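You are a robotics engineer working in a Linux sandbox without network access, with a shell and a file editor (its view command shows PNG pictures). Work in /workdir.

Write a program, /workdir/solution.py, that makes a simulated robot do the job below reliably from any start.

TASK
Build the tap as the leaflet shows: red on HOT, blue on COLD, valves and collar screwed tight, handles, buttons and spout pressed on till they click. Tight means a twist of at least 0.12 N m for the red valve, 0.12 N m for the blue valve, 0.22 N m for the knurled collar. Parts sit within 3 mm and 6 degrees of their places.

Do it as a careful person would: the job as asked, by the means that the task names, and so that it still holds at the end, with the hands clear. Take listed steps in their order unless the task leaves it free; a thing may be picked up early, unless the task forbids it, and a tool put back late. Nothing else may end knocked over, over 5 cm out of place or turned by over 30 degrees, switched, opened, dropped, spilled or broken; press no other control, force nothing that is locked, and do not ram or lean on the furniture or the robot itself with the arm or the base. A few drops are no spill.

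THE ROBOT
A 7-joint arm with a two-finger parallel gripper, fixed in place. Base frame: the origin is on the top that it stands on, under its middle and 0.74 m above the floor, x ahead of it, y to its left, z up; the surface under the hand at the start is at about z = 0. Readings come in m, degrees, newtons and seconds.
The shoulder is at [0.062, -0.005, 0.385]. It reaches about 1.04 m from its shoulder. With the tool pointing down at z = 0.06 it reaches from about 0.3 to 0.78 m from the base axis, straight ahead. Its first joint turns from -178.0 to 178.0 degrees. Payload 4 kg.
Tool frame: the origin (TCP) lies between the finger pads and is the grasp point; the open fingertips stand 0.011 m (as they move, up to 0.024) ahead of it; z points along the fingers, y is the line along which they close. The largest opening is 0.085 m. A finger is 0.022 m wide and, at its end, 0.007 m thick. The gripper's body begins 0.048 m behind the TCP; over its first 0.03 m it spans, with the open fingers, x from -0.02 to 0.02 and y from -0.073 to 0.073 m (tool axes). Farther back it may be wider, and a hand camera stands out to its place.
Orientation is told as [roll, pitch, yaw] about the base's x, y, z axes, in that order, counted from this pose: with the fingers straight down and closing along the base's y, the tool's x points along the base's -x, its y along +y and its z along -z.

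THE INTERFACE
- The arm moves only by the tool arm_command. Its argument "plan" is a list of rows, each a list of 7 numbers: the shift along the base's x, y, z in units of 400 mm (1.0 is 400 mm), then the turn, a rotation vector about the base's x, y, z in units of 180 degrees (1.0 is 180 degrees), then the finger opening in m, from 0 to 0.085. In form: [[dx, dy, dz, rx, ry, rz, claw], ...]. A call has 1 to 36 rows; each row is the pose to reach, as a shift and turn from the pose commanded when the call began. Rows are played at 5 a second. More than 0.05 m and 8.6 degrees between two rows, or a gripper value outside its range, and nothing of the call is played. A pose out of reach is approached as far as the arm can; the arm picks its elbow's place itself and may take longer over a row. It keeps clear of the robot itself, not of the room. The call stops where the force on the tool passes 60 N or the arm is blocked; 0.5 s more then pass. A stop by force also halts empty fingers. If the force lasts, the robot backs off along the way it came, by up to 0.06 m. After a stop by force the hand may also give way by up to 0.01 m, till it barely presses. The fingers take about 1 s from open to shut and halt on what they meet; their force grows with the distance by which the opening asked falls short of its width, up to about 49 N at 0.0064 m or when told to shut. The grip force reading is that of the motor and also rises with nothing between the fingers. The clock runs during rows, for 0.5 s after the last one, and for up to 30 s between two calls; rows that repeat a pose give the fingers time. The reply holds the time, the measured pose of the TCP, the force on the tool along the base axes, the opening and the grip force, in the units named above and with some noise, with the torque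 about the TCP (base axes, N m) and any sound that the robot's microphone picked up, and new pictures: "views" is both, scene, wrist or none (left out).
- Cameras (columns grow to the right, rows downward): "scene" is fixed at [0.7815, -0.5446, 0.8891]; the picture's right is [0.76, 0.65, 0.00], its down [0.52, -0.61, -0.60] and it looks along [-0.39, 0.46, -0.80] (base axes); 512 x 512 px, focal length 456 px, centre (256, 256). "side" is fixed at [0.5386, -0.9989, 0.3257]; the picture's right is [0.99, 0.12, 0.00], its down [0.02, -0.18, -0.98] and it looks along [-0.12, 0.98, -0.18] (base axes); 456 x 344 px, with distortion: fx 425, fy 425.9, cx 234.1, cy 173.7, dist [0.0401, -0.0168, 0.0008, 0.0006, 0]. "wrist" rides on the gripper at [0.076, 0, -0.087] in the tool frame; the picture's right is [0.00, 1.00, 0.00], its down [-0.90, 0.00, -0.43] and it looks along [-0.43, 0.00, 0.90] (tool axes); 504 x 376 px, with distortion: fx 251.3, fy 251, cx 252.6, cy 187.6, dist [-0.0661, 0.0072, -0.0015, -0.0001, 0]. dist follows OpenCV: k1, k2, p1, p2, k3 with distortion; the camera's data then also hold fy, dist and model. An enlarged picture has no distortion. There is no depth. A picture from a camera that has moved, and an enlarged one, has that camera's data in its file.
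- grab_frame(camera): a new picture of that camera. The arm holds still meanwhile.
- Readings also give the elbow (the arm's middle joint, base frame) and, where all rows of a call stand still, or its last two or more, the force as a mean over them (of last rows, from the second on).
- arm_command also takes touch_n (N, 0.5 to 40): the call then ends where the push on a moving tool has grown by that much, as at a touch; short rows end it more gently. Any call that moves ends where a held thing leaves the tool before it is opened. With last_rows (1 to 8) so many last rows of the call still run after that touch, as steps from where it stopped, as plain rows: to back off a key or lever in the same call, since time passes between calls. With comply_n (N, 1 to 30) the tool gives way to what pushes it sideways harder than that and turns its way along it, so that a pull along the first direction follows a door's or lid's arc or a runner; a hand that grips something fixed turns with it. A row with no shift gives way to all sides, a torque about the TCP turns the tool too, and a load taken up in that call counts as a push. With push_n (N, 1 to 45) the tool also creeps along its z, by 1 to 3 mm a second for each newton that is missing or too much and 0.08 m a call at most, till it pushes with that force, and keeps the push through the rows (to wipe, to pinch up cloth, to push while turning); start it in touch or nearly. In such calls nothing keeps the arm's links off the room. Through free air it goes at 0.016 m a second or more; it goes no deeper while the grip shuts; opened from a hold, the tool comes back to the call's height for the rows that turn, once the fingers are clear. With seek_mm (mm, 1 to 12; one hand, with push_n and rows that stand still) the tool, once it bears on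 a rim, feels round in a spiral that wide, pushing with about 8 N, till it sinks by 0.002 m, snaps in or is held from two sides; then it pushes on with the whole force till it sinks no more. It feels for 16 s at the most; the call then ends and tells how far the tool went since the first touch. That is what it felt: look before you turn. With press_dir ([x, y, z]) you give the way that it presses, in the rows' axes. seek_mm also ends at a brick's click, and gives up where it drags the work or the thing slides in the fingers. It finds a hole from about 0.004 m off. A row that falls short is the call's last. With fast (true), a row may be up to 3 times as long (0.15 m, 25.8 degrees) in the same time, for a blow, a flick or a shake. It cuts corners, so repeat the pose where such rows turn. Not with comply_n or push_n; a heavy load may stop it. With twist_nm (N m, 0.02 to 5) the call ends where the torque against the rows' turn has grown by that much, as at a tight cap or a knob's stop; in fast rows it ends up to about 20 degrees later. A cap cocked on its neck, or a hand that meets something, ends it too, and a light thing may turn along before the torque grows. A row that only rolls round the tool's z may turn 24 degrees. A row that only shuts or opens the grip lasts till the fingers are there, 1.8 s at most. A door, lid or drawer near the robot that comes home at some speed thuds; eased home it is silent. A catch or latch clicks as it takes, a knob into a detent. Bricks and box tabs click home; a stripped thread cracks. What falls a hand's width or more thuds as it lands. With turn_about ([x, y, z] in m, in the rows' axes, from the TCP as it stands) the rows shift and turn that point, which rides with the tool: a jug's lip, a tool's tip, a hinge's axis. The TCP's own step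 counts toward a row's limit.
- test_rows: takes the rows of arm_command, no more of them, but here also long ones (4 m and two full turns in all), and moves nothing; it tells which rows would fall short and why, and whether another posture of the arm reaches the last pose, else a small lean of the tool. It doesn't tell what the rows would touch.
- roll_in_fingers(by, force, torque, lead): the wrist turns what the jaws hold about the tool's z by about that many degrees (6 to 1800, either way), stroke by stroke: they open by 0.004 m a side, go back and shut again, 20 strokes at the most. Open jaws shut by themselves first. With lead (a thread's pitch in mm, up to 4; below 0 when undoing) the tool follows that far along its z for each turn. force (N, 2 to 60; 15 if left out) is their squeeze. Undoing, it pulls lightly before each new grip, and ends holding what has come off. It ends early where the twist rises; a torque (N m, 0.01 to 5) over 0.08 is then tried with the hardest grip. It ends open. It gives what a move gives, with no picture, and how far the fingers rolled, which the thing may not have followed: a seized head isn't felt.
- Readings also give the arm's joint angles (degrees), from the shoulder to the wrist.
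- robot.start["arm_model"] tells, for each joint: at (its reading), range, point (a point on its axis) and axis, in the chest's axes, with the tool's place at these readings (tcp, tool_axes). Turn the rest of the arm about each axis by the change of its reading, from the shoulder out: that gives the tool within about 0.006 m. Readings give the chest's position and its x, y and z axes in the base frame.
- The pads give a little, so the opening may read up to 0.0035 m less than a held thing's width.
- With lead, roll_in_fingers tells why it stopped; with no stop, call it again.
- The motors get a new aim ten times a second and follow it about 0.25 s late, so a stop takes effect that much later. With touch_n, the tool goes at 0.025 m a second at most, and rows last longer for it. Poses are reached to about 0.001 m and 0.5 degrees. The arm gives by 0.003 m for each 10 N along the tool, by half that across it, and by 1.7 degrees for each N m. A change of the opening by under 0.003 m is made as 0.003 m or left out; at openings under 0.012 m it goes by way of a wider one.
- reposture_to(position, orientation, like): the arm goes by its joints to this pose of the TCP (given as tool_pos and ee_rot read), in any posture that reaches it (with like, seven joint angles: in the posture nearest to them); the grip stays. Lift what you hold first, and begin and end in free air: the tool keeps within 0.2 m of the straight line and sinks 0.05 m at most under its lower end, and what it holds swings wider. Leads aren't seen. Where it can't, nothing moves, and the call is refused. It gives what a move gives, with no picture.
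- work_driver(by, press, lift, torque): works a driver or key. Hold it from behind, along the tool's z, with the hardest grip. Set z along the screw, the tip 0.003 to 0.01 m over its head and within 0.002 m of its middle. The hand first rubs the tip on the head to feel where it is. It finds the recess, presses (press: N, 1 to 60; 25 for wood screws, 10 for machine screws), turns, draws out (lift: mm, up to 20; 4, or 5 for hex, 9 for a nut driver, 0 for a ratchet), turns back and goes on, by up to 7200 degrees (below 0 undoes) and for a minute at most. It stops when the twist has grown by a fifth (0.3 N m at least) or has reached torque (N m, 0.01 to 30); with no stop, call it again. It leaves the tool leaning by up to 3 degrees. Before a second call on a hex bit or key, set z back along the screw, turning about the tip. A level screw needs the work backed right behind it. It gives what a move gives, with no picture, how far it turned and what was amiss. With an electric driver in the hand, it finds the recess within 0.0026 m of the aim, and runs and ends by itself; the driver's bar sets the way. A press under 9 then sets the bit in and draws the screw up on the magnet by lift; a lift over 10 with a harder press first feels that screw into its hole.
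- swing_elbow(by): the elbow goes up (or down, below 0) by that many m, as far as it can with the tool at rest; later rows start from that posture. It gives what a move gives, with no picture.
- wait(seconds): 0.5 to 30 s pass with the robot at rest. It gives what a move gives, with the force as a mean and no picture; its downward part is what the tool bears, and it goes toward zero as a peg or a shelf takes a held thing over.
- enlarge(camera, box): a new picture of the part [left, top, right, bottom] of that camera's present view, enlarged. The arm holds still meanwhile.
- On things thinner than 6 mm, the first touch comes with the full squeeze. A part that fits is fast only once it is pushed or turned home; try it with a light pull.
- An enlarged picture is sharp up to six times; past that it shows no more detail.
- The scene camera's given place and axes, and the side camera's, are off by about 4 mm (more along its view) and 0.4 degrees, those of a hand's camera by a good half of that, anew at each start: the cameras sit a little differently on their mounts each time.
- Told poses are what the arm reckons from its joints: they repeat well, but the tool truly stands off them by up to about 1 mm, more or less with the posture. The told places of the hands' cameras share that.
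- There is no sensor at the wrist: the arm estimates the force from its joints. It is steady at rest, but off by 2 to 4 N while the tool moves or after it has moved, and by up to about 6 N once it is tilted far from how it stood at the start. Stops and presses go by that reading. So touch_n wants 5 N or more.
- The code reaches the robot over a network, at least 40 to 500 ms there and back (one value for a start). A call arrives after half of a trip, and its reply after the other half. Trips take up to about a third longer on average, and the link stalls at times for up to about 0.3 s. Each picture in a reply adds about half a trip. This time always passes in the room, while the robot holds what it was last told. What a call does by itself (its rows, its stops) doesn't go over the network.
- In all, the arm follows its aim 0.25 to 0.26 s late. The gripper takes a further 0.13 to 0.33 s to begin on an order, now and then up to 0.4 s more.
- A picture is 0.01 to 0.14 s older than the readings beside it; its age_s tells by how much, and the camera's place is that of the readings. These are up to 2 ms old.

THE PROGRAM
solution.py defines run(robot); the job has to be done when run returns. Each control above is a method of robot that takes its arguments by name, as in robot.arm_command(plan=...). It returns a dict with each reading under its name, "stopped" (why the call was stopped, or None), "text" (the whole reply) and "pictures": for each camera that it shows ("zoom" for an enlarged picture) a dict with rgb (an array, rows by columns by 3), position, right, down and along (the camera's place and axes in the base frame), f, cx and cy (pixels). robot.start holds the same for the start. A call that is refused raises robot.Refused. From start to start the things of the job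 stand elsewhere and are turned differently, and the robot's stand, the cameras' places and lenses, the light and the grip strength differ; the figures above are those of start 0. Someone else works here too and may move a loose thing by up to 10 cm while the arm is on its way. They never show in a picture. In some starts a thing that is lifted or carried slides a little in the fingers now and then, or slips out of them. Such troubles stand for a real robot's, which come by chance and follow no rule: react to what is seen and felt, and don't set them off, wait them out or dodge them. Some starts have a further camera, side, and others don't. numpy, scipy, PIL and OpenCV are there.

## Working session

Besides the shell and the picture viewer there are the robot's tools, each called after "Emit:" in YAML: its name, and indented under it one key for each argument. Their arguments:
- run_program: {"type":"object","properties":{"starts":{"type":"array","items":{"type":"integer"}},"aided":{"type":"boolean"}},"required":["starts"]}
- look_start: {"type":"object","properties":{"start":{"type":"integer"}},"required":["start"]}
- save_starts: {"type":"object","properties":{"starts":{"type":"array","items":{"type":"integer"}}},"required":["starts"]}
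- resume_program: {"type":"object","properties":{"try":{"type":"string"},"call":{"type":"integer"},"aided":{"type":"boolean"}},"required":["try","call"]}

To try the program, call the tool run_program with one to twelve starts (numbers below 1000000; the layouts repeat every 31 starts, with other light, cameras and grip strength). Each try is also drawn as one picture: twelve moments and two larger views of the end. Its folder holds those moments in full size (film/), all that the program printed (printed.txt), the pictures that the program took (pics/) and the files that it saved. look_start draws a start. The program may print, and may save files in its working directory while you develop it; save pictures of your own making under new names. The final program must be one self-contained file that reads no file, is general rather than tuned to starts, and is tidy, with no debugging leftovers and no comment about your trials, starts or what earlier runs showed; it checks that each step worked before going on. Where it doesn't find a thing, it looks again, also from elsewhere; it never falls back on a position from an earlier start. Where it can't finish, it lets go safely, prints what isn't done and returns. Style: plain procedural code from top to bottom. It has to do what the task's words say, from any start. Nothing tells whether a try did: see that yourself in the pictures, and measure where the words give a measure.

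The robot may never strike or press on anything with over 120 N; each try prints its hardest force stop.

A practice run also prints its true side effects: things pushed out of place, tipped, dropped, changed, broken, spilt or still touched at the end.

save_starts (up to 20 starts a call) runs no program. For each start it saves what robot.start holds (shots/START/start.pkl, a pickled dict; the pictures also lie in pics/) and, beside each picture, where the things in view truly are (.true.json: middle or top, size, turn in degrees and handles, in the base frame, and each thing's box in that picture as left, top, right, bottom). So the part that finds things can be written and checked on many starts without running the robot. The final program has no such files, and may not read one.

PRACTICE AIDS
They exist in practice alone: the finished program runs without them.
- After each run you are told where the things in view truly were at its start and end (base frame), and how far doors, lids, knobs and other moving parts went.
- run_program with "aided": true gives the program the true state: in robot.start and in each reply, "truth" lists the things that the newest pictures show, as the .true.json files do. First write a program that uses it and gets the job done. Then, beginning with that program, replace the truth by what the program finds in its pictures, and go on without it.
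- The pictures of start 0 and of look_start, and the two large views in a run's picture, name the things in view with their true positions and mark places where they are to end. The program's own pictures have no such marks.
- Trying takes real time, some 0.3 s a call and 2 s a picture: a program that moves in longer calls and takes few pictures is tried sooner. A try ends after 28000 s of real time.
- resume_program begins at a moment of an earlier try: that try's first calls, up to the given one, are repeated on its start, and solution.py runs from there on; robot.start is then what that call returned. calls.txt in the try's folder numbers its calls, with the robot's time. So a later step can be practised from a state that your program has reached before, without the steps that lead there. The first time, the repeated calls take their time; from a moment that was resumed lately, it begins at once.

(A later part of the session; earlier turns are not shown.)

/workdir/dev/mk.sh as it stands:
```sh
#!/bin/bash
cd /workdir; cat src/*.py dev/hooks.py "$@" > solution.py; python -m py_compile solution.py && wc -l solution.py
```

```bash
cd /workdir; dev/mk.sh; ls runs | tail -20; cat src/a_geo.py src/b_see.py
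```

```text
2015 solution.py
049_start29
049_start30
050_start105
050_start28
051_start105
051_start136
051_start28
051_start59
052_start124
052_start125
052_start126
052_start127
052_start128
052_start129
052_start130
052_start131
052_start132
052_start133
052_start134
052_start135
"""Assemble the kitchen tap as its leaflet shows.

Shapes are given in mm; everything else is in m and degrees. A pose is a 4 x 4 matrix.
The tap's frame has its origin on the table under the middle column, x towards COLD and
y away from the labels. A part's frame has z along its axis, from the end that goes in first.
"""
import itertools
import math
import re
from types import SimpleNamespace

import cv2
import numpy as np
from scipy.spatial import KDTree
from scipy.spatial.transform import Rotation

MM = 0.001
X, Y, Z = np.eye(3)


# ---------------------------------------------------------------- poses

def shift(*vector):
    pose = np.eye(4)
    pose[:3, 3] = np.ravel(vector)
    return pose


def turn(axis, degrees):
    pose = np.eye(4)
    pose[:3, :3] = cv2.Rodrigues(np.asarray(axis, float) * math.radians(degrees))[0]
    return pose


def turn_about(point, axis, degrees):
    return shift(point) @ turn(axis, degrees) @ shift(-point)


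def inverse(pose):
    return np.linalg.inv(pose)


def carry(pose, points):
    return np.asarray(points) @ pose[:3, :3].T + pose[:3, 3]


def norm(vectors):
    return np.linalg.norm(vectors, axis=-1)


def unit(vectors):
    return vectors / (norm(vectors)[..., None] + 1e-15)


def angle_between(a, b):
    return math.degrees(math.acos(np.clip(unit(a) @ unit(b), -1, 1)))


def turn_between(start, end):
    """Rotation vector, in degrees about the base axes, from one pose to another."""
    return Rotation.from_matrix(end[:3, :3] @ start[:3, :3].T).as_rotvec(degrees=True)


def heading(vector):
    return math.degrees(math.atan2(vector[1], vector[0]))


def wrapped(degrees, period=360):
    return (degrees + period / 2) % period - period / 2


def ramp(values, low, high):
    return np.clip((values - low) / (high - low), 0, 1)


# ---------------------------------------------------------------- shapes

BRASS, RED, BLUE, WHITE, WOOD, PAPER, BACKGROUND, PLAIN = range(8)


def skin(rings, paints):
    """Mesh of quadrilaterals over a stack of closed rings, with one paint for each band."""
    a = np.asarray(rings) * MM
    b = np.roll(a, -1, axis=1)
    faces = np.stack([a[:-1], b[:-1], b[1:], a[1:]], axis=2)
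    normals = unit(np.cross(b[1:] - a[:-1], a[1:] - b[:-1]))
    paint = np.repeat(np.array(paints)[:, None], a.shape[1], axis=1)
    edges = np.concatenate([np.stack([a[1:-1], b[1:-1]], 2), np.stack([a[:-1], a[1:]], 2)])
    sides = np.concatenate([np.stack([normals[:-1], normals[1:]], 2),
                            np.stack([normals, np.roll(normals, 1, axis=1)], 2)])
    sharp = (sides[:, :, 0] * sides[:, :, 1]).sum(-1) < 0.82
    sharp[:len(a) - 2] |= paint[:-1] != paint[1:]
    return {'faces': faces.reshape(-1, 4, 3), 'normals': normals.reshape(-1, 3), 'paint': paint.ravel(),
            'edges': edges.reshape(-1, 2, 3), 'sides': sides.reshape(-1, 2, 3), 'sharp': sharp.ravel()}


def circle(facets):
    angles = np.linspace(0, 2 * math.pi, facets, endpoint=False)
    return np.c_[np.cos(angles), np.sin(angles), 0 * angles]


def turned(profile, facets):
    """Solid of revolution; a profile point is (radius, height, paint from there on)."""
    return skin([circle(facets) * r + Z * z for r, z, _ in profile], [p[2] for p in profile[:-1]])


def block(x, y, z, paint):
    corners = np.array([[x[0], y[0], 0], [x[1], y[0], 0], [x[1], y[1], 0], [x[0], y[1], 0]], float)
    middle = corners * 0 + corners.mean(0)
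    return skin([middle + Z * z[0], corners + Z * z[0], corners + Z * z[1], middle + Z * z[1]], [paint] * 3)


def placed(mesh, pose):
    return dict(mesh, faces=carry(pose, mesh['faces']), edges=carry(pose, mesh['edges']),
                normals=mesh['normals'] @ pose[:3, :3].T, sides=mesh['sides'] @ pose[:3, :3].T)


def joined(*meshes):
    return {key: np.concatenate([mesh[key] for mesh in meshes]) for key in meshes[0]}


def surface_points(mesh, spacing):
    points = []
    for a, b, c, d in mesh['faces']:
        s = np.linspace(0, 1, 2 + int(max(norm(b - a), norm(c - d)) / spacing))[:, None, None]
        t = np.linspace(0, 1, 2 + int(max(norm(d - a), norm(c - b)) / spacing))[None, :, None]
        points.append(((a + (b - a) * s) * (1 - t) + (d + (c - d) * s) * t).reshape(-1, 3))
    points = np.concatenate(points)
    return points[np.sort(np.unique(np.round(points / (0.7 * spacing)), axis=0, return_index=True)[1])]


def painted(paint, *points):
    return [(r, z, paint) for r, z in points]


def valve_mesh(colour, facets, corner=30):
    """The cameras see the hexagon's corners 30 degrees from where the fingers and the table meet them."""
    barrel = painted(colour, (0, 0), (8, 0), (9.4, 1.5)) + painted(BRASS, (9.4, 6), (9.4, 20))
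    hexagon = painted(BRASS, (0, 20), (13.85, 20), (13.85, 30), (0, 30))
    stem = painted(colour, (9.4, 30), (9.4, 32.5)) + painted(BRASS, (3.9, 32.5), (3.9, 54.9), (2.6, 56), (0, 56))
    return joined(turned(barrel, facets), placed(turned(hexagon, 6), turn(Z, corner)), turned(stem, facets))


def shroud_mesh(_, facets):
    outside = painted(BRASS, (4.9, 16), (15, 16), (15, 0), (18.5, 0), (18.5, 13.8), (17.5, 14.5), (17.5, 19.2),
                      (17.1, 20))
    return turned(outside + painted(PLAIN, (4.9, 20), (4.9, 16)), facets)


def handle_mesh(colour, facets):
    hub = (painted(PLAIN, (0, 12), (4.3, 12)) + painted(colour, (4.3, 0), (11, 0))
           + painted(BRASS, (11, 5.6), (11, 21.1), (10.55, 22), (6.9, 22), (6.3, 20.5), (6.3, 15), (0, 15)))
    arm = painted(BRASS, (4.15, 10.3)) + painted(colour, (4.15, 19.1), (5.85, 22.25), (5.85, 26), (2.85, 29), (0, 29))
    arms = [placed(turned(arm, facets // 2), turn(Z, yaw) @ shift(0, 0, 14 * MM) @ turn(Y, 90))
            for yaw in range(0, 360, 90)]
    return joined(turned(hub, facets), *arms)


def button_mesh(colour, facets):
    peg = painted(PLAIN, (0, 0), (4.8, 0), (5.7, 1))
    return turned(peg + painted(colour, (5.7, 5.4), (9.46, 5.4), (9.46, 13.4), (7, 16), (0, 16)), facets)


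def liner_mesh(_, facets):
    outside = painted(WHITE, (10.8, 0), (12.9, 0), (12.9, 22.6), (16, 22.6), (16, 31.2), (12.1, 31.2))
    return turned(outside + painted(PLAIN, (10.8, 30.15), (10.8, 0)), facets)


def collar_mesh(_, facets):
    outside = painted(BRASS, (11, 21), (17.5, 21), (17.5, 0), (21.4, 0), (21.4, 23.6), (20.8, 24.2), (12.2, 24.2))
    return turned(outside + painted(PLAIN, (11, 22.9), (11, 21)), facets)


def spout_line(length):
    """Pose on the spout's centre line, so many mm from its foot; the nozzle is towards -y."""
    bent = np.clip(length - 94, 0, 50 * math.pi)
    return (shift(0, -50 * MM, min(length, 94) * MM) @ turn(X, math.degrees(bent / 50))
            @ shift(0, 50 * MM, max(length - 94 - bent, 0) * MM))


def spout_mesh(_, facets):
    rings = [(10.4, 6.5, PLAIN), (10.4, 8.1, BRASS), (10.4, 13.5, PLAIN), (10.4, 15.1, BRASS)]
    tube = [(10.4, s) for s in (*range(26, 90, 12), *np.linspace(94, 94 + 50 * math.pi, facets), 257)]
    profile = (painted(BRASS, (0, 0), (8.9, 0), (10.4, 1.5)) + rings
               + painted(BRASS, *tube, (11.7, 257), (11.7, 270.8), (0, 270.8)))
    return skin([carry(spout_line(s), circle(facets) * r * MM) / MM for r, s, _ in profile],
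                [p[2] for p in profile[:-1]])


def column_mesh(x, facets):
    side = [(26, 20), (26, 24), (18.45, 29), (18.45, 68.8), (18, 70), (11.25, 70), (10.05, 68.7), (10.05, 50)]
    middle = [(20, 20), (20, 69.3), (19.4, 70), (17.1, 70), (17.1, 80.8), (16.3, 82), (14.2, 82), (13, 81), (13, 50)]
    return placed(turned(painted(BRASS, (0, 20), *(side if x else middle), (0, 50)), facets), shift(x * MM, 0, 0))


def body_mesh(facets):
    pipes = [placed(turned(painted(BRASS, (9, 18), (9, 73)), facets), shift(0, 0, 35 * MM) @ turn(Y, side))
             for side in (-90, 90)]
    return joined(*pipes, *[column_mesh(x, facets) for x in (-90, 0, 90)])


def labels_mesh():
    labels = [(block(x, (-45, -31), (20, 20.2), colour), block(x, (-50.2, -50), (5, 15), colour))
              for x, colour in (((-112, -68), RED), ((68, 112), BLUE))]
    return joined(*itertools.chain(*labels))


def wood_mesh(length, width, height):
    """A wooden block with the two tabs that bolt it to the table."""
    tabs = [block(sorted([side * length / 2, side * (length / 2 + 21)]), (-11, 11), (0, 4), PLAIN) for side in (-1, 1)]
    return joined(block((-length / 2, length / 2), (-width / 2, width / 2), (0, height), WOOD), *tabs)


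def leaflet_mesh():
    """A leaning sheet, ruled into panels, on a flat foot."""
    panels = [block((x, x + 81), (-0.5, 0), z, PAPER)
              for x in np.arange(-202.5, 200, 81) for z in ((9, 141), (141, 273))]
    sheet = joined(block((-210, 210), (0, 2), (0, 304), PAPER), *panels)
    return joined(placed(sheet, shift(0, -96 * MM, 0) @ turn(X, -30)), block((-210, 210), (-90, 96), (0, 2), PLAIN))


def middle_of(mesh):
    return (mesh['faces'].min((0, 1)) + mesh['faces'].max((0, 1))) / 2


# ---------------------------------------------------------------- pictures

def camera_pose(picture):
    pose = shift(picture['position'])
    axes = np.array([picture['right'], picture['down'], picture['along']], float).T
    pose[:3, :3] = Rotation.from_matrix(axes).as_matrix()
    return pose


def pixels(view, points):
    local = carry(inverse(view.pose), points)
    return view.f * local[..., :2] / np.maximum(local[..., 2:], 1e-3) + view.centre


def rays(view, uv):
    return np.c_[(uv - view.centre) / view.f, np.ones(len(uv))]


def on_level(view, uv, height):
    way = rays(view, uv) @ view.pose[:3, :3].T
    return view.pose[:3, 3] + way * (height - view.pose[2, 3]) / np.minimum(way[:, 2:], -1e-3)


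def in_picture(view, uv, border=0):
    return ((uv >= border) & (uv < np.array(view.rgb.shape[1::-1]) - border)).all(-1)


def gradient_tensor(rgb):
    smooth = cv2.GaussianBlur(rgb.astype(np.float32), (0, 0), 0.9)
    gx, gy = cv2.Sobel(smooth, -1, 1, 0) / 8, cv2.Sobel(smooth, -1, 0, 1) / 8
    return np.dstack([(gx * gx - gy * gy).sum(2), 2 * (gx * gy).sum(2)])


def cast(view, mesh, uv):
    """Depth and paint of the mesh's nearest face at each pixel."""
    local = placed(mesh, inverse(view.pose))
    reach = (local['normals'] * local['faces'][:, 0]).sum(1)
    corners = view.f * local['faces'][..., :2] / np.maximum(local['faces'][..., 2:], 1e-3) + view.centre
    keep = (reach < 0) & (corners.max(1) >= uv.min(0)).all(1) & (corners.min(1) <= uv.max(0)).all(1)
    corners, span = corners[keep], np.roll(corners[keep], -1, axis=1) - corners[keep]
    lines = np.stack([span[..., 1], -span[..., 0],
                      span[..., 0] * corners[..., 1] - span[..., 1] * corners[..., 0]], 0).transpose(2, 0, 1)
    inside = (np.c_[uv, np.ones(len(uv))] @ lines >= -1e-6).all(0)
    slope = rays(view, uv) @ local['normals'][keep].T
    depth = np.c_[np.where(inside, reach[keep] / np.minimum(slope, -1e-9), np.inf), np.full(len(uv), 1e3)]
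    return depth.min(1), np.append(local['paint'][keep], BACKGROUND)[depth.argmin(1)]


def contour(view, mesh, spacing, cover=None):
    """Points on the edges of a mesh that the camera can see, and their normals in the picture."""
    edges = mesh['edges']
    facing = np.einsum('eij,ej->ei', mesh['sides'], view.pose[:3, 3] - edges.mean(1)) > 0
    edges = edges[np.where(mesh['sharp'], facing.any(1), facing[:, 0] != facing[:, 1])]
    ends = pixels(view, edges)
    run = np.append(0, np.cumsum(np.minimum(norm(ends[:, 1] - ends[:, 0]), 1000)))
    along = np.interp(np.arange(spacing / 2, run[-1], spacing), run, np.arange(len(run)))
    index = along.astype(int)
    points = edges[index, 0] + (edges[index, 1] - edges[index, 0]) * (along - index)[:, None]
    normals = unit(ends[index, 1] - ends[index, 0])[:, ::-1] * [1, -1]
    uv = pixels(view, points)
    seen = in_picture(view, uv, 3)
    if seen.any():
        depth = cast(view, joined(mesh, cover) if cover else mesh, uv[seen])[0]
        seen[seen] = carry(inverse(view.pose), points[seen])[:, 2] < depth + 0.4 * MM
    return points[seen], normals[seen]


def edge_offsets(view, uv, normals, width):
    """For each contour point, how far along its normal the picture has an edge, and how surely."""
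    steps = np.arange(-int(2.5 * width) - 2, int(2.5 * width) + 3)
    at = (uv[:, None] + normals[:, None] * steps[:, None] - 0.5).astype(np.float32)
    tensor = cv2.remap(view.tensor, at, None, cv2.INTER_LINEAR)
    nx, ny = normals[:, :1], normals[:, 1:]
    aligned = tensor[..., 0] * (nx * nx - ny * ny) + tensor[..., 1] * 2 * nx * ny
    strength = np.sqrt(np.maximum(aligned, 0))
    before, here, after = strength[:, :-2], strength[:, 1:-1], strength[:, 2:]
    peak = (here > before) & (here >= after) & (aligned > 0.7 * norm(tensor))[:, 1:-1]
    offsets = steps[1:-1] + np.clip(0.5 * (before - after) / np.minimum(before + after - 2 * here, -1e-6), -1, 1)
    weights = peak * ramp(here, view.grain, 3 * view.grain) * np.exp(-0.5 * (offsets / width) ** 2)
    return (weights * offsets).sum(1) / (weights.sum(1) + 1e-9), weights.max(1)


def fit(views, mesh, pose, play, start=2 * MM, axes=np.eye(4), others=(), sway=(0, 0, 0, 0, 0, 0)):
    """Move a mesh till its edges lie on those in the pictures.

    play is how far it may be off: three shifts and three turns, along the given axes. sway is the same
    for the camera on its mount. Returns the pose and the share of the contour that was found.
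    """
    scale = np.array([*play, *sway]) * np.tile(np.repeat([1, math.pi / 180], 3), 2)
    middle = middle_of(mesh)
    covers = [joined(view.arm, *others) for view in views]
    moved = np.zeros(12)
    for blur in np.geomspace(start, 0.15 * MM, 6):
        outlines = [contour(view, placed(mesh, pose), 4, cover) for view, cover in zip(views, covers)]
        outlines = [(view, carry(inverse(pose), points), normals)
                    for view, (points, normals) in zip(views, outlines) if len(points) > 10]
        if not outlines:
            return pose, 0.0
        for _ in range(4):
            pivot = carry(pose, middle)
            matrix, target, found = np.eye(12), -moved, []
            for view, points, normals in outlines:
                points = carry(pose, points)
                uv, local = pixels(view, points), carry(inverse(view.pose), points)
                width = max(blur * view.f / local[:, 2].mean(), 1.0)
                offsets, weights = edge_offsets(view, uv, normals, width)
                seen = np.c_[normals * view.f, -((uv - view.centre) * normals).sum(1)] / local[:, 2:]
                push = seen @ view.pose[:3, :3].T
                rows = np.c_[push @ axes[:3, :3], np.cross(points - pivot, push) @ axes[:3, :3],
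                             -seen, -np.cross(local, seen)] * scale / width
                matrix = matrix + 0.1 * (rows.T * weights) @ rows
                target = target + 0.1 * (rows.T * weights) @ offsets / width
                found.append(weights)
            step = np.linalg.solve(matrix, target)
            moved = moved + step
            slide, spin, camera_slide, camera_spin = (step * scale).reshape(4, 3)
            pose = shift(axes[:3, :3] @ slide) @ turn_about(pivot, axes[:3, :3] @ spin, 180 / math.pi) @ pose
            for view in views:
                view.pose = view.pose @ shift(camera_slide) @ turn(camera_spin, 180 / math.pi)
    return pose, float(np.concatenate(found).mean())


def new_view(picture, pose, grey, arm):
    tensor = gradient_tensor(picture['rgb'])
    grain = max(1.5, 2.5 * math.sqrt(np.percentile(norm(tensor), 30)))
    return SimpleNamespace(rgb=picture['rgb'], pose=pose, f=picture['f'], tensor=tensor, grain=grain, grey=grey,
                           centre=np.array([picture['cx'], picture['cy']], float), arm=arm, layers={},
                           clear=np.ones(tensor.shape[:2], np.float32))


def common_colour(rgb):
    return np.median(np.log(rgb[rgb.max(2) > 70] + 12.0), axis=0)


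def hide(view, mesh, border, spared=()):
    """Mark what a mesh covers in the picture, and so many pixels round it, as telling nothing."""
    local = placed(mesh, inverse(view.pose))
    front = ((local['normals'] * local['faces'][:, 0]).sum(1) < 0) & (local['faces'][..., 2] > 0.01).all(1)
    covered = np.zeros(view.clear.shape, np.uint8)
    for corners in np.round(8 * pixels(view, mesh['faces'][front & ~np.isin(mesh['paint'], spared)]) - 4):
        cv2.fillConvexPoly(covered, corners.astype(np.int32), 1, shift=3)
    view.clear[cv2.dilate(covered, None, iterations=border) > 0] = 0


def evidence(rgb, grey, pixel_size):
    """Layers from -1 to 1: for each paint how far a pixel speaks for it, then the direction of edges."""
    r, g, b = np.moveaxis(np.log(rgb.astype(np.float32) + 12) - grey, 2, 0)
    lit = ramp(np.maximum(r, b), -1.6, -1.2)
    red, blue = lit * ramp(r - 1.25 * g + 0.25 * b, 0.2, 0.4), lit * ramp(b - r, 0.25, 0.55)
    warm = lit * ramp(r - b, 0.08, 0.24) * ramp(r - g, -0.03, 0.03) * (1 - red)
    gold = warm * ramp(g - b, 0.25, 0.5)
    surround = np.log(cv2.medianBlur(rgb[..., 1], min(int(0.04 / pixel_size), 60) * 2 + 1) + 12.0) - grey[1]
    white = ramp(g - surround, 0.04, 0.22) * (1 - ramp(r - b, 0.12, 0.24))
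    tensor = gradient_tensor(rgb)
    strength = np.sqrt(norm(tensor))
    edges = tensor * (ramp(strength, 2, 10) / (strength ** 2 + 1e-6))[..., None]
    printed = ramp(cv2.blur(ramp(strength, 3, 8), (7, 7)), 0.2, 0.6) * (1 - gold)
    paints = [warm + gold, 2 * red, 2 * blue, 2 * white, 2 * warm - gold, 2 * printed,
              np.maximum(2 - warm - gold - 2 * red - 2 * blue, 0), 1 + 0 * g]
    return np.dstack([np.dstack(paints) - 1, edges]).astype(np.float32)


def layers_at(view, point, step):
    """The picture's evidence at about one pixel for each step at that point, and its scale."""
    pixel_size = norm(point - view.pose[:3, 3]) / view.f
    scale = min(1.0, 2 ** (round(2 * math.log2(pixel_size / step)) / 2))
    if scale not in view.layers:
        small = cv2.resize(view.rgb, None, fx=scale, fy=scale, interpolation=cv2.INTER_AREA)
        view.layers[scale] = evidence(small, view.grey, pixel_size / scale)
    clear = cv2.resize(view.clear, None, fx=scale, fy=scale, interpolation=cv2.INTER_AREA)
    return np.pad(view.layers[scale] * clear[..., None], ((1, 1), (1, 1), (0, 0))), scale


def paint_samples(view, mesh, count, cover=None):
    """Points spread over what the camera sees of a mesh and just round it, with their paints."""
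    corners = pixels(view, mesh['faces'].reshape(-1, 3))
    low, high = corners.min(0), corners.max(0)
    spacing = math.sqrt((high - low).prod() / count)
    grid = np.stack(np.meshgrid(*[np.arange(a - 1.5 * spacing, b + 2 * spacing, spacing)
                                  for a, b in zip(low, high)]), axis=-1)
    uv = grid.reshape(-1, 2)
    shaded = (mesh['paint'] == WHITE) & (mesh['normals'][:, 2] < 0.6)
    depth, paints = cast(view, dict(mesh, paint=np.where(shaded, PLAIN, mesh['paint'])), uv)
    on = paints != BACKGROUND
    keep = cv2.dilate(on.reshape(grid.shape[:2]).astype(np.uint8), None, iterations=2).ravel() > 0
    depth[~on] = depth[on].max(initial=0.01)
    if cover:
        keep &= cast(view, cover, uv)[0] > depth
    keep &= paints != PLAIN
    return carry(view.pose, rays(view, uv) * depth[:, None])[keep], paints[keep]


def grid(step, reach, rise=0):
    """Shifts in steps, so far each way over the table and so far up and down."""
    flat, upright = [np.arange(-int(far / step), int(far / step) + 1) * step for far in (reach, rise)]
    return np.stack(np.meshgrid(flat, flat, upright), axis=-1).reshape(-1, 3)


def agreement(view, layers, scale, mesh, slides):
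    """For each shift of a mesh, how well its paints and edges agree with a picture's evidence."""
    rim, normals = contour(view, mesh, 2 / scale)
    if len(rim) < 8:
        return np.zeros(len(slides))
    spots, paints = paint_samples(view, mesh, 130)
    lens = np.array([[view.f * scale, 0, view.centre[0] * scale + 1], [0, view.f * scale, view.centre[1] * scale + 1],
                     [0, 0, 1]]) @ view.pose[:3, :3].T
    points = np.concatenate([spots, rim]) - view.pose[:3, 3]
    u, v, w = (lens @ points.T).astype(np.float32)[..., None] + (lens @ slides.T).astype(np.float32)[:, None]
    cells = (np.clip(v / w, 0, len(layers) - 1).astype(int) * layers.shape[1]
             + np.clip(u / w, 0, layers.shape[1] - 1).astype(int)) * layers.shape[2]
    weights = 1 / np.bincount(paints)[paints] / len(set(paints))
    colour = weights @ layers.take(cells[:len(spots)] + paints[:, None])
    nx, ny = normals.T
    on_rim = cells[len(spots):]
    edges = (nx * nx - ny * ny) @ layers.take(on_rim + 8) + 2 * nx * ny @ layers.take(on_rim + 9)
    return 0.3 * colour + 0.7 * edges / len(rim)


def best_first(matches):
    return sorted(matches, key=lambda match: -match[0])


def search(views, mesh, poses, step, slides):
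    """Give each pose the shift that suits the pictures best. Returns their scores and poses, the best first."""
    sheets = [(view, *layers_at(view, carry(poses[0], middle_of(mesh)), step)) for view in views]
    matches = []
    for pose in poses:
        scores = np.mean([agreement(*sheet, placed(mesh, pose), slides) for sheet in sheets], axis=0)
        matches.append((scores.max(), shift(slides[scores.argmax()]) @ pose))
    return best_first(matches)


def best_match(views, thing, poses, step, reach):
    return search(views, thing.rough, poses, step, grid(step, reach))[0]


def blobs(view, paint, height, step, spacing, within):
    """Places at that height, the strongest first, where the picture shows a paint."""
    layers, scale = layers_at(view, on_level(view, np.array([view.rgb.shape[1::-1]]) / 2, height)[0], step)
    strength = cv2.GaussianBlur(np.maximum(layers[..., paint], 0), (0, 0), 1.5)
    rows, columns = np.nonzero(strength > 0.1)
    points = on_level(view, (np.c_[columns, rows] - 0.5) / scale, height)[np.argsort(-strength[rows, columns])]
    points, places = points[within(points)], []
    while len(points):
        places.append(points[0])
        points = points[norm(points - points[0]) > spacing]
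    return places


def colour_match(view, mesh, others=()):
    """From 0 to 1, how well the least fitting of a mesh's paints shows in the picture."""
    layers, scale = layers_at(view, middle_of(mesh), MM)
    spots, paints = paint_samples(view, mesh, 500, joined(view.arm, *others))
    uv = pixels(view, spots)
    seen = in_picture(view, uv, 1) & (paints != BACKGROUND)
    columns, rows = (uv[seen] * scale + 1).astype(int).T
    values, paints = layers[rows, columns, paints[seen]], paints[seen]
    return min([(1 + values[paints == p].mean()) / 2 for p in set(paints) if (paints == p).sum() > 5], default=0)


def letter_turn(view, button, paint):
    """By how many degrees a button must be turned about its axis for x to be its letter's right, and how surely."""
    x, y = np.meshgrid(*[np.arange(-5.5, 5.55, 0.1)] * 2)
    if paint == RED:
        ink = (abs(x) < 3.3) & (abs(y) < 4) & ((abs(x) > 1.6) | (abs(y) < 0.7))
    else:
        ink = (abs(np.hypot(x, y) - 2.9) < 0.75) & ((x < 0) | (abs(y) > 1.2))
    letter = cv2.GaussianBlur(ink.astype(np.float32), (0, 0), 2)[8:-8, 8:-8]
    face, green = np.dstack([x, y, 16 + 0 * x]) * MM, view.rgb[..., 1].astype(np.float32)
    scores = []
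    for degrees in range(-180, 180):
        uv = pixels(view, carry(button @ turn(Z, degrees), face)) - 0.5
        patch = cv2.remap(green, uv.astype(np.float32), None, cv2.INTER_LINEAR)
        scores.append(cv2.matchTemplate(patch, letter, cv2.TM_CCOEFF_NORMED).max())
    return int(np.argmax(scores)) - 180, max(scores)


def ink_share(view, labels):
    """How much of the labels' places shows their colours."""
    layers, scale = layers_at(view, middle_of(labels), 0.5 * MM)
    spots, paints = paint_samples(view, labels, 6000)
    uv = pixels(view, spots)
    seen = in_picture(view, uv, 1) & (paints != BACKGROUND)
    columns, rows = (uv[seen] * scale + 1).astype(int).T
    return np.maximum(layers[rows, columns, paints[seen]], 0).sum() / max(seen.sum(), 1)
```

```bash
cd /workdir; cat src/c_things.py src/d_arm.py
```

```text
# ---------------------------------------------------------------- things

ROUND = range(0, 360, 15)


def resting(mesh, tilt, yaw):
    """Pose of a mesh that is tipped by that much and rests with its middle over the origin."""
    pose = turn(Z, yaw) @ tilt @ shift(-middle_of(mesh))
    return shift(0, 0, -carry(pose, mesh['faces'])[..., 2].min()) @ pose


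def new_thing(name, mesh, rough, paint, step, reach, rests):
    """step and reach tell how finely and how far round a patch of its paint a thing is looked for."""
    return SimpleNamespace(name=name, kind=name, mesh=mesh, rough=rough, paint=paint, step=step * MM, reach=reach * MM,
                           rests=rests, tumbles=[], points=surface_points(rough, min(step, 6) * MM), pose=None,
                           size=norm(np.ptp(mesh['faces'], axis=(0, 1))), last_seen=None, done=False)


def new_fixtures():
    board, rack, holder = wood_mesh(280, 100, 20), wood_mesh(120, 40, 16), wood_mesh(50, 50, 32)
    sheet, half_round = leaflet_mesh(), [turn(Z, yaw) for yaw in range(0, 180, 12)]
    return (new_thing('tap', joined(body_mesh(32), board), joined(body_mesh(10), board), BRASS, 7, 70, half_round),
            new_thing('leaflet', sheet, sheet, PAPER, 8, 110, [turn(Z, yaw) for yaw in range(-32, 33, 4)]),
            new_thing('rack', rack, rack, WOOD, 5, 50, half_round),
            new_thing('holder', holder, holder, WOOD, 4, 30, half_round))


def waist(centre, width, depth, turns, across=X, cost=0, span=(0, 0)):
    """Places to grip, repeated round a part's axis.

    depth is how far the pads reach below the centre; span tells from where to where along the axis they can bear.
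    """
    bearing = centre + Z * np.linspace(*span, 6)[:, None]
    return [SimpleNamespace(centre=carry(pose, centre) * MM, bearing=carry(pose, bearing) * MM,
                            across=carry(pose, across), width=width * MM, depth=depth * MM, cost=cost)
            for pose in (turn(Z, degrees) for degrees in turns)]


def ends(length, depth):
    """Places to grip a part that lies on its side from end to end."""
    return waist((0, 0, length / 2), length, depth, [0], Z, 1) + waist((0, 0, length / 2), length, depth, [0], -Z, 1)


def waists_of(kind):
    if kind == 'valve':
        return (waist((0, 0, 33), 27.7, 10, range(0, 360, 60), span=(-13, -3)) + ends(56, 5.5)
                + waist((0, 0, 33), 24, 10, range(30, 360, 60), span=(-13, -3))
                + waist((0, 0, 45), 7.8, 9, range(0, 360, 30), cost=3, span=(-10, 10))
                + waist((0, 0, 7), 18.8, 9, range(0, 360, 30), cost=3, span=(-5, 10)))
    if kind == 'handle':
        return (waist((0, 0, 14), 58, 9, range(0, 360, 90)) + waist((0, 24, 14), 11.7, 8, range(0, 360, 90))
                + waist((0, 24, 14), 11.7, 8, range(0, 360, 90), -X))
    if kind == 'spout':
        along = [place for pose in map(spout_line, (40, 120, 150, 180, 210, 240)) for way in (1, -1)
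                 for place in waist(pose[:3, 3] / MM, 22, 8, [0], way * pose[:3, 1], 4)]
        return (waist((0, -3, 106), 21, 15, [0]) + waist((0, -3, 106), 21, 15, [0], -X, 1)
                + waist((0, -4.8, 115), 21, 12, [0], X, 1) + waist((0, -4.8, 115), 21, 12, [0], -X, 2)
                + waist((0, 0, 75), 21, 8, ROUND, cost=3, span=(-10, 10)) + along)
    height, width, depth, span, length = {
        'shroud': (10, 37, 7, (-10, 4), 20),
        'button': (10, 19, 4.5, (-4.5, 3.5), 16),
        'liner': (27, 32, 4.5, (-4, 4), 31.2),
        'collar': (17, 42.8, 7.5, (-17, 6), 24.2)}[kind]
    deeper = {'button': waist((0, 0, 10), 19, 8, ROUND, cost=0.5, span=span),
              'liner': waist((0, 0, 10), 25.8, 8, ROUND, span=(-10, 8))}.get(kind, [])
    return waist((0, 0, height), width, depth, ROUND, span=span) + deeper + ends(length, 4.5 if kind == 'button' else 7)


def new_part(kind, paint, x):
    """landing is the height at which a part comes to rest on the tap, home that at which it is fast."""
    make, step, reach, period, tilts, landing, home = {
        'valve': (valve_mesh, 3, 33, 60, [(X, 90), (X, 0)], 55, 50),
        'shroud': (shroud_mesh, 2.5, 20, 15, [(X, 0), (X, 90), (X, 180)], 70, 70),
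        'handle': (handle_mesh, 3, 33, 90, [(X, 0), (X, 180), (X, 27), (X, 153)], 94.8, 93),
        'button': (button_mesh, 2, 12, 15, [(X, 0), (X, 90), (X, 50), (X, 180)], 112, 110),
        'liner': (liner_mesh, 2.5, 20, 15, [(X, 0), (X, 82), (X, 180)], 79, 60),
        'collar': (collar_mesh, 2.5, 25, 15, [(X, 0), (X, 90), (X, 180)], 75.2, 70.5),
        'spout': (spout_mesh, 5, 90, 360, [(X, 3), (Y, 90), (Y, -90)], 57, 54)}[kind]
    mesh = make(paint, 32)
    solid = valve_mesh(paint, 32, 0) if kind == 'valve' else mesh
    rests = [[resting(solid, turn(axis, tilt), yaw) for yaw in range(0, 360 if tilt % 180 else period, 15)]
             for axis, tilt in tilts]
    if kind == 'spout':
        rests[0] = [shift(0, 0, 4 * MM) @ rest for rest in rests[0]]
    name = {RED: 'red ', BLUE: 'blue '}.get(paint, '') + kind + {-90: ' on HOT', 0: '', 90: ' on COLD'}[x]
    part = new_thing(name, mesh, make(paint, 12), paint, step, reach, rests[0])
    part.kind, part.solid, part.period, part.tumbles = kind, solid, period, sum(rests[1:], [])
    part.x, part.landing, part.home = x * MM, landing * MM, home * MM
    part.spins = {'handle': (0, 90, 180, 270), 'button': (0, 180) if paint == RED else (0,),
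                  'spout': (0,)}.get(kind, ROUND)
    part.waists = waists_of(kind)
    return part


def new_parts():
    """The parts in the order of the leaflet."""
    return [new_part(*part) for part in (
        ('valve', RED, -90), ('valve', BLUE, 90), ('shroud', BRASS, -90), ('shroud', BRASS, 90),
        ('handle', RED, -90), ('handle', BLUE, 90), ('button', RED, -90), ('button', BLUE, 90),
        ('liner', WHITE, 0), ('collar', BRASS, 0), ('spout', BRASS, 0))]


def attitudes(part):
    """Poses of a part with its middle at the origin, turned every way in steps of about 20 degrees."""
    return [turn(Z, yaw) @ turn(X, tilt) @ turn(Z, spin) @ shift(-middle_of(part.mesh)) for tilt in range(0, 181, 18)
            for yaw in np.linspace(0, 360, max(round(18 * math.sin(math.radians(tilt))), 1), endpoint=False)
            for spin in np.linspace(0, part.period, round(part.period / 22), endpoint=False)]


def centre_of(thing, pose=None):
    return carry(thing.pose if pose is None else pose, middle_of(thing.mesh))


# ---------------------------------------------------------------- the arm

class Mishap(Exception):
    """A step did not go as it should."""


now = SimpleNamespace()

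SHOULDER = np.array([0.06, 0, 0.3847])
UPPER_ARM, FOREARM, HAND = 0.4207, 0.3144, 0.3093
JOINT_LOW = np.array([-165, -120, -1, 12, -165, -110, -160])
JOINT_HIGH = np.array([165, 120, 1, 142, 165, 110, 160])
MARGIN = 0.02
LEVERS = np.radians([0.9, 0.9, 0.6, 0.65, 0.35, 0.35, 0.13])
CORNERS = np.array(list(itertools.product((0, 1), repeat=3)))[:, None]
STAND = surface_points(joined(block((-105, 125), (-130, 227), (0, 102), PLAIN),
                              block((5, 115), (-55, 55), (100, 450), PLAIN),
                              block((-90, -20), (140, 210), (100, 900), PLAIN)), 12 * MM)


def tool_pose(joints):
    a, b, c, d, e, f, g = joints
    upper = shift(SHOULDER) @ turn(Z, a) @ shift(0, -0.0117, 0) @ turn(Y, b) @ turn(Z, -c)
    fore = upper @ shift(0, 0.0127, UPPER_ARM) @ turn(Y, d) @ turn(Z, -e)
    return fore @ shift(0, 0, FOREARM) @ turn(Y, f) @ turn(Z, 180 - g) @ shift(0, 0, HAND)


def postures(tool):
    """The sets of joint angles that reach a pose with the elbow straight up and with room to spare."""
    wrist = tool[:3, 3] - HAND * tool[:3, 2] - SHOULDER
    bend = math.acos(np.clip((wrist @ wrist - UPPER_ARM ** 2 - FOREARM ** 2) / (2 * UPPER_ARM * FOREARM), -1, 1))
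    lean = (math.atan2(math.hypot(*wrist[:2]), wrist[2])
            - math.atan2(FOREARM * math.sin(bend), UPPER_ARM + FOREARM * math.cos(bend)))
    a, b, d = heading(wrist), math.degrees(lean), math.degrees(bend)
    rest = (turn(Z, a) @ turn(Y, b + d))[:3, :3].T @ tool[:3, :3]
    e, f, g = -heading(rest[:, 2]), math.degrees(math.acos(np.clip(rest[2, 2], -1, 1))), heading(rest[2])
    both = wrapped(np.array([[a, b, 0, d, e, f, g], [a, b, 0, d, e + 180, -f, g + 180]]))
    return list(both[((both > JOINT_LOW) & (both < JOINT_HIGH)).all(1)])


def joint_span(start, end):
    return np.abs(end - start).max()


def can_stay_in(joints, tool):
    """Whether a pose can be reached in a posture like this one."""
    return any(joint_span(joints, other) < 80 for other in postures(tool))


def fingertip(opening):
    """How far the fingertips stand ahead of the grasp point."""
    return math.sqrt(0.0575 ** 2 - (opening / 2 - 0.0066) ** 2) - 0.0338


def arm_boxes(joints, opening):
    """Low and high corners of boxes in the tool's frame: fingers, gripper, camera, wrist, forearm and elbow."""
    w, t = opening / 2 / MM, fingertip(opening) / MM
    finger = [((-11, w, t - 38), (11, w + 7, t)), ((-11, w + 7, t - 38), (11, w + 14, t - 6)),
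              ((-17, w, -48), (17, w + 34, t - 37)), ((-22, w + 6, -48), (22, 64 + w / 4, max(t - 59, -47)))]
    other = [((low[0], -high[1], low[2]), (high[0], -low[1], high[2])) for low, high in finger]
    body = [((-22, -64 - w / 4, -98), (22, 64 + w / 4, -47)), ((-60, -48, -170), (42, 48, -78)),
            ((35, -20, -126), (105, 20, -76)), ((30, -52, -170), (80, 52, -134)), ((-52, -52, -365), (52, 52, -170))]
    forearm = (turn(Y, joints[5]) @ turn(Z, 180 - joints[6]))[2, :3]
    links = [-Z * HAND / MM - forearm * along + [[-half], [half]] for along, half in ((100, 55), (200, 55), (314, 70))]
    return np.array(finger + other + body + links) * MM


def present_boxes(joints):
    """The arm's boxes, and after them those of the part that it holds."""
    pieces = np.array_split(carry(now.hold, now.held.points), 1 + int(now.held.size / 0.04)) if now.held else []
    return np.array([*arm_boxes(joints, now.width), *[(piece.min(0), piece.max(0)) for piece in pieces]])


def known_things(*left_out):
    return [thing for thing in now.things
            if thing.pose is not None and thing is not now.held and all(thing is not other for other in left_out)]


def obstacles(*left_out):
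    return np.concatenate([STAND] + [carry(thing.pose, thing.points) for thing in known_things(*left_out)])


def clearance(tool, boxes, points, enough):
    """Distance from boxes that ride on the tool to the nearest point, up to enough."""
    local = tool[:3, :3].T @ (points - tool[:3, 3]).T
    for group in (boxes[:8], boxes[8:13], boxes[13:]):
        low, high = group[:, 0, :, None], group[:, 1, :, None]
        near = local[:, ((local > low.min(0) - enough) & (local < high.max(0) + enough)).all(0)]
        outside = np.maximum(np.maximum(low - near, near - high), 0)
        enough = min(enough, math.sqrt((outside ** 2).sum(1).min(initial=1)))
    return enough


def headroom(tool, boxes):
    """Height of the boxes over the table; nothing, where they leave the space round the tap."""
    corners = carry(tool, boxes[:, 0] + CORNERS * (boxes[:, 1] - boxes[:, 0]))
    if now.tap.pose is not None and (carry(inverse(now.tap.pose), corners)[..., :2] > (0.68, 0.46)).any():
        return 0
    return corners[..., 2].min()


def take_readings(reply):
    now.tool = shift(reply['tool_pos'])
    now.tool[:3, :3] = Rotation.from_euler('xyz', reply['ee_rot'], degrees=True).as_matrix() * [-1, 1, -1]
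    now.joints, now.force = np.array(reply['joint angles']), np.array(reply['force'])
    now.width, now.stop = min(reply['gripper_width'], 0.085), reply['stopped']
    for sound in re.findall('snap|click|pop', str(reply.get('heard'))):
        now.clicked = sound != 'pop'


def miss(goal):
    """How far the fingers are from where they would be in that pose."""
    return norm(goal[:3, 3] - now.tool[:3, 3]) + 0.03 * math.radians(norm(turn_between(now.tool, goal)))


def command(control, aim=None, **arguments):
    """Call a control. Rows count from the pose last commanded, so that is kept track of as now.aim."""
    try:
        take_readings(getattr(now.robot, control)(**arguments))
    except now.robot.Refused as refusal:
        raise Mishap(f'{control} was refused: {refusal}')
    if aim is None or now.stop or miss(aim) > 3 * MM:
        now.aim, now.aim_weight = now.tool, 0
    else:
        now.aim_weight = 8 if control == 'reposture_to' else now.aim_weight + 1
        now.aim = shift((now.tool[:3, 3] - aim[:3, 3]) / now.aim_weight) @ aim


def stand_still():
    command('arm_command', now.aim, plan=[[0, 0, 0, 0, 0, 0, now.opening]])


def push_down(force, **options):
    """Open fingers spread a little under the load, and are left so lest they drag what they bear on."""
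    command('arm_command', plan=[[0, 0, 0, 0, 0, 0, now.opening]] * 12, push_n=force, press_dir=[0, 0, -1], **options)
    if now.opening:
        now.opening = now.width


def set_fingers(opening):
    if abs(opening - now.opening) > MM:
        now.opening = float(min(opening, 0.085))
        stand_still()


def move(goal, step=0.04, **options):
    """Move the hand along a straight line. It may be stopped by a touch that is asked for, but by nothing else."""
    slide, spin = goal[:3, 3] - now.aim[:3, 3], turn_between(now.aim, goal)
    count = min(36, 1 + int(max(norm(slide) / step, norm(spin) / 8)))
    shares = np.arange(1, count + 1)[:, None] / count
    plan = np.c_[shares * slide / 0.4, shares * spin / 180, 0 * shares + now.opening]
    command('arm_command', goal, plan=plan.tolist(), **options)
    if now.stop and not options:
        raise Mishap(now.stop)


def lifted(pose, height):
    return shift(0, 0, height) @ pose


def settle(goal):
    for _ in range(3):
        move(goal)
        if miss(goal) < MM:
            return
    if miss(goal) > 3 * MM:
        raise Mishap('the hand does not get to its place')


def ease_off():
    """Raise the hand till it hardly presses."""
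    for _ in range(3):
        if now.force[2] > 6:
            move(lifted(now.aim, (now.force[2] - 3) * 0.3 * MM))


def line_is_clear(start, end, joints, points):
    """Whether the hand can go straight without coming much nearer to anything than it is at the start."""
    boxes, slide, spin = present_boxes(joints), end[:3, 3] - start[:3, 3], turn_between(start, end)
    needed = clearance(start, boxes, points, 12 * MM) - 2 * MM
    for share in np.linspace(0, 1, 2 + int(norm(slide) / 0.01 + norm(spin) / 3))[1:]:
        tool = shift(share * slide) @ turn_about(start[:3, 3], spin, share) @ start
        if clearance(tool, boxes, points, 12 * MM) < needed or headroom(tool, boxes) <= 0:
            return False
    return True


def swing_top(start, end, points, margin):
    """How high the hand gets in a swing between two postures; infinite if it comes that near to anything."""
    way, top = np.linspace(start, end, 2 + int(np.abs(end - start) @ LEVERS / (1.25 * margin))), 0
    for joints in [*way[::-4], *way]:
        tool, boxes = tool_pose(joints), present_boxes(joints)
        if headroom(tool, boxes) < 0.03 or clearance(tool, boxes, points, margin) < margin:
            return math.inf
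        top = max(top, tool[2, 3])
    return top


def can_swing(start, end, points, margin):
    return swing_top(start, end, points, margin) < math.inf


def ways_out(tool, joints, points, margin=MARGIN):
    """Poses in the open, with their joint angles, to which the hand can back straight off; the nearest first."""
    if can_swing(joints, joints, points, margin):
        yield tool, joints
    slants = [unit(rise * Z + side) for rise in (1.5, 0.3) for side in circle(8)]
    for distance in (0.04, 0.08, 0.14, 0.2):
        for way in (Z, -tool[:3, 2], *slants):
            pose = shift(distance * way) @ tool
            nearest = min(postures(pose), key=lambda other: joint_span(joints, other), default=None)
            if (nearest is not None and can_swing(nearest, nearest, points, margin)
                    and line_is_clear(tool, pose, joints, points)):
                yield pose, nearest
                break


def has_way_out(tool, joints, points):
    return any(ways_out(tool, joints, points))


def back_off():
    for pose, _ in ways_out(now.tool, now.joints, obstacles()):
        if miss(pose) > 0.06:
            return move(pose)


def spread_fingers(opening):
    """Set the empty fingers, at a distance from whatever they would meet."""
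    if clearance(now.tool, arm_boxes(now.joints, opening), obstacles(), 3 * MM) < 3 * MM and opening > now.opening:
        back_off()
    set_fingers(opening)


def swing_at_once(joints, halvings=3):
    """Go to these joint angles in one call or, where the arm refuses that, by halves."""
    tool = tool_pose(joints)
    orientation = Rotation.from_matrix(tool[:3, :3] * [-1, 1, -1]).as_euler('xyz', degrees=True)
    try:
        command('reposture_to', tool, position=tool[:3, 3].tolist(), orientation=orientation.tolist(),
                like=joints.tolist())
    except Mishap:
        if not halvings:
            return move(tool)
        swing_at_once((now.joints + joints) / 2, halvings - 1)
        swing_at_once(joints, halvings - 1)
    if now.stop:
        raise Mishap(now.stop)


def swing(end):
    """Go to these joint angles, all joints together, in stages that tip a held part only a little."""
    downs = [tool_pose(joints)[2, :3] for joints in np.linspace(now.joints, end, 12)]
    tipping = sum(angle_between(a, b) for a, b in zip(downs, downs[1:])) if now.held else 0
    stages = 1 + int(max(joint_span(now.joints[:6], end[:6]) / 60, tipping / 30))
    for joints in np.linspace(now.joints, end, stages + 1)[1:]:
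        swing_at_once(joints)


def routes(first, last):
    """Ways between two postures, as lists of postures: direct, or by a posture near the middle."""
    yield [first, last]
    for b, d, e, f in itertools.product((0, -8, -16, -26, -40), (0, -20, 20), (0, -50, 50), (0, -30, 30)):
        bend = (first + last) / 2 * (1, 1, 0, 1, 1, 1, 1) + (0, b, 0, d, e, f, 0)
        if ((bend > JOINT_LOW) & (bend < JOINT_HIGH)).all():
            yield [first, bend, last]


def winding_route(first, last, points, margin):
    """A way between two postures, found by growing trees of clear swings from both till they meet."""
    def nearest(tree, joints):
        return min(tree, key=lambda branch: norm((branch[-1] - joints) * LEVERS))

    low = np.maximum(np.minimum(first, last) - (25, 50, 0, 40, 70, 50, 40), JOINT_LOW)
    high = np.minimum(np.maximum(first, last) + (25, 10, 0, 20, 70, 50, 40), JOINT_HIGH)
    trees = [[first]], [[last]]
    for side in (0, 1) * 400:
        aim = now.dice.uniform(low, high) * (1, 1, 0, 1, 1, 1, 1)
        branch = nearest(trees[side], aim)
        tip = branch[-1] + (aim - branch[-1]) * now.dice.uniform(0.05, 0.6)
        if can_swing(branch[-1], tip, points, margin):
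            trees[side].append(branch + [tip])
            other = nearest(trees[1 - side], tip)
            if can_swing(tip, other[-1], points, margin):
                route = branch + [tip] + other[::-1]
                return straightened(route[::-1] if side else route, points, margin)
    return None


def straightened(route, points, margin):
    for index in range(len(route) - 1, 0, -1):
        if index == 1 or can_swing(route[0], route[index], points, margin):
            return [route[0], *straightened(route[index:], points, margin)]
    return route


def best_route(goal, joints, points, reluctance, margin):
    """The pose to back off to and the postures to swing through on a short, low and clear way to a goal."""
    def judge(option):
        top = max(swing_top(a, b, points, margin) for a, b in zip(option[1], option[1][1:]))
        return (10 if now.held else 1) * (top - max(now.tool[2, 3], goal[2, 3])), option

    def clear_ends(pose, posture):
        return [(other, angles, norm(other[:3, 3] - pose[:3, 3]))
                for other, angles in itertools.islice(ways_out(pose, posture, points, margin), 3)]

    pairs = list(itertools.product(clear_ends(now.tool, now.joints), clear_ends(goal, joints)))
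    best = cheapest([(reluctance * out + 2 * back + norm(np.diff(route, axis=0) * LEVERS).sum() + 0.1 * len(route),
                      (pose, route)) for (pose, first, out), (_, last, back) in pairs
                     for route in routes(first, last)], judge, 0.1)[1]
    if best or not pairs:
        return best
    (pose, first, _), (_, last, _) = pairs[0]
    route = winding_route(first, last, points, margin)
    return route and (pose, route)


def travel(goal, joints):
    """Take the hand to a pose and posture by a way that is clear of everything known."""
    points = obstacles()
    if (miss(goal) < 0.1 and norm(turn_between(now.tool, goal)) < 20 and joint_span(now.joints, joints) < 70
            and line_is_clear(now.tool, goal, joints, points)):
        return move(goal)
    for reluctance in (2, 100, 100):
        way = (best_route(goal, joints, points, reluctance, MARGIN)
               or best_route(goal, joints, points, reluctance, MARGIN / 2))
        if not way:
            break
        start, route = way
        if miss(start) < MM:
            for posture in route[1:]:
                swing(posture)
            return move(goal)
        move(start)
    command('swing_elbow', now.aim, by=0.2)
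    raise Mishap('there is no clear way for the arm')


def cheapest(options, judge, slack=0.5):
    """Of (cost, option) pairs the best, as (cost, result); judge(option) gives a further cost and the result."""
    best, possible = (math.inf, None), 0
    for cost, option in sorted(options, key=lambda pair: pair[0]):
        if cost + slack >= best[0] or possible >= 16:
            break
        further, result = judge(option)
        possible += further < math.inf
        if cost + further < best[0]:
            best = (cost + further, result)
    return best


def awkwardness(tool, rise, start):
    """Cost of working with the hand between a pose and one so much higher, and the joint angles at the top.

    After the same mishap has come again and again, chance has a say in the cost, so that other ways get tried.
    """
    best = (math.inf, None)
    for low, high in itertools.product(postures(tool), postures(lifted(tool, rise))):
        cost = (0.8 * (angle_between(tool[:3, 2], -Z) / 30) ** 2 + joint_span(start, high) / 120
                + (joint_span(low, high) / 40) ** 2 + 1 - ramp(min(abs(low[5]), abs(high[5])), 3, 18))
        best = min(best, (cost + now.repeats * now.dice.random(), high), key=lambda pair: pair[0])
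    return best


def go_to_any(poses, costs, rise=0):
    """Travel to the handiest of some poses, or so much above it. Returns the one chosen."""
    points = obstacles()

    def judge(option):
        top = lifted(option[0], rise)
        boxes = present_boxes(option[1])
        gap = min(clearance(top, boxes, points, 0.02), headroom(top, boxes))
        return (0.02 - gap) * 100 if gap > 5 * MM and has_way_out(top, option[1], points) else math.inf, option

    rated = [(awkwardness(pose, rise, now.joints), pose) for pose in poses]
    choice = cheapest([(cost + more, (pose, joints)) for ((cost, joints), pose), more in zip(rated, costs)], judge)[1]
    if choice is None:
        raise Mishap('the place is out of reach')
    travel(lifted(choice[0], rise), choice[1])
    return choice[0]


def hand_pose(point, side, tilt=0):
    """The tool at a point, with its camera towards that side; tilt lifts the camera."""
    return shift(point) @ turn(Z, side) @ turn(Y, -tilt) @ turn(X, 180)
```

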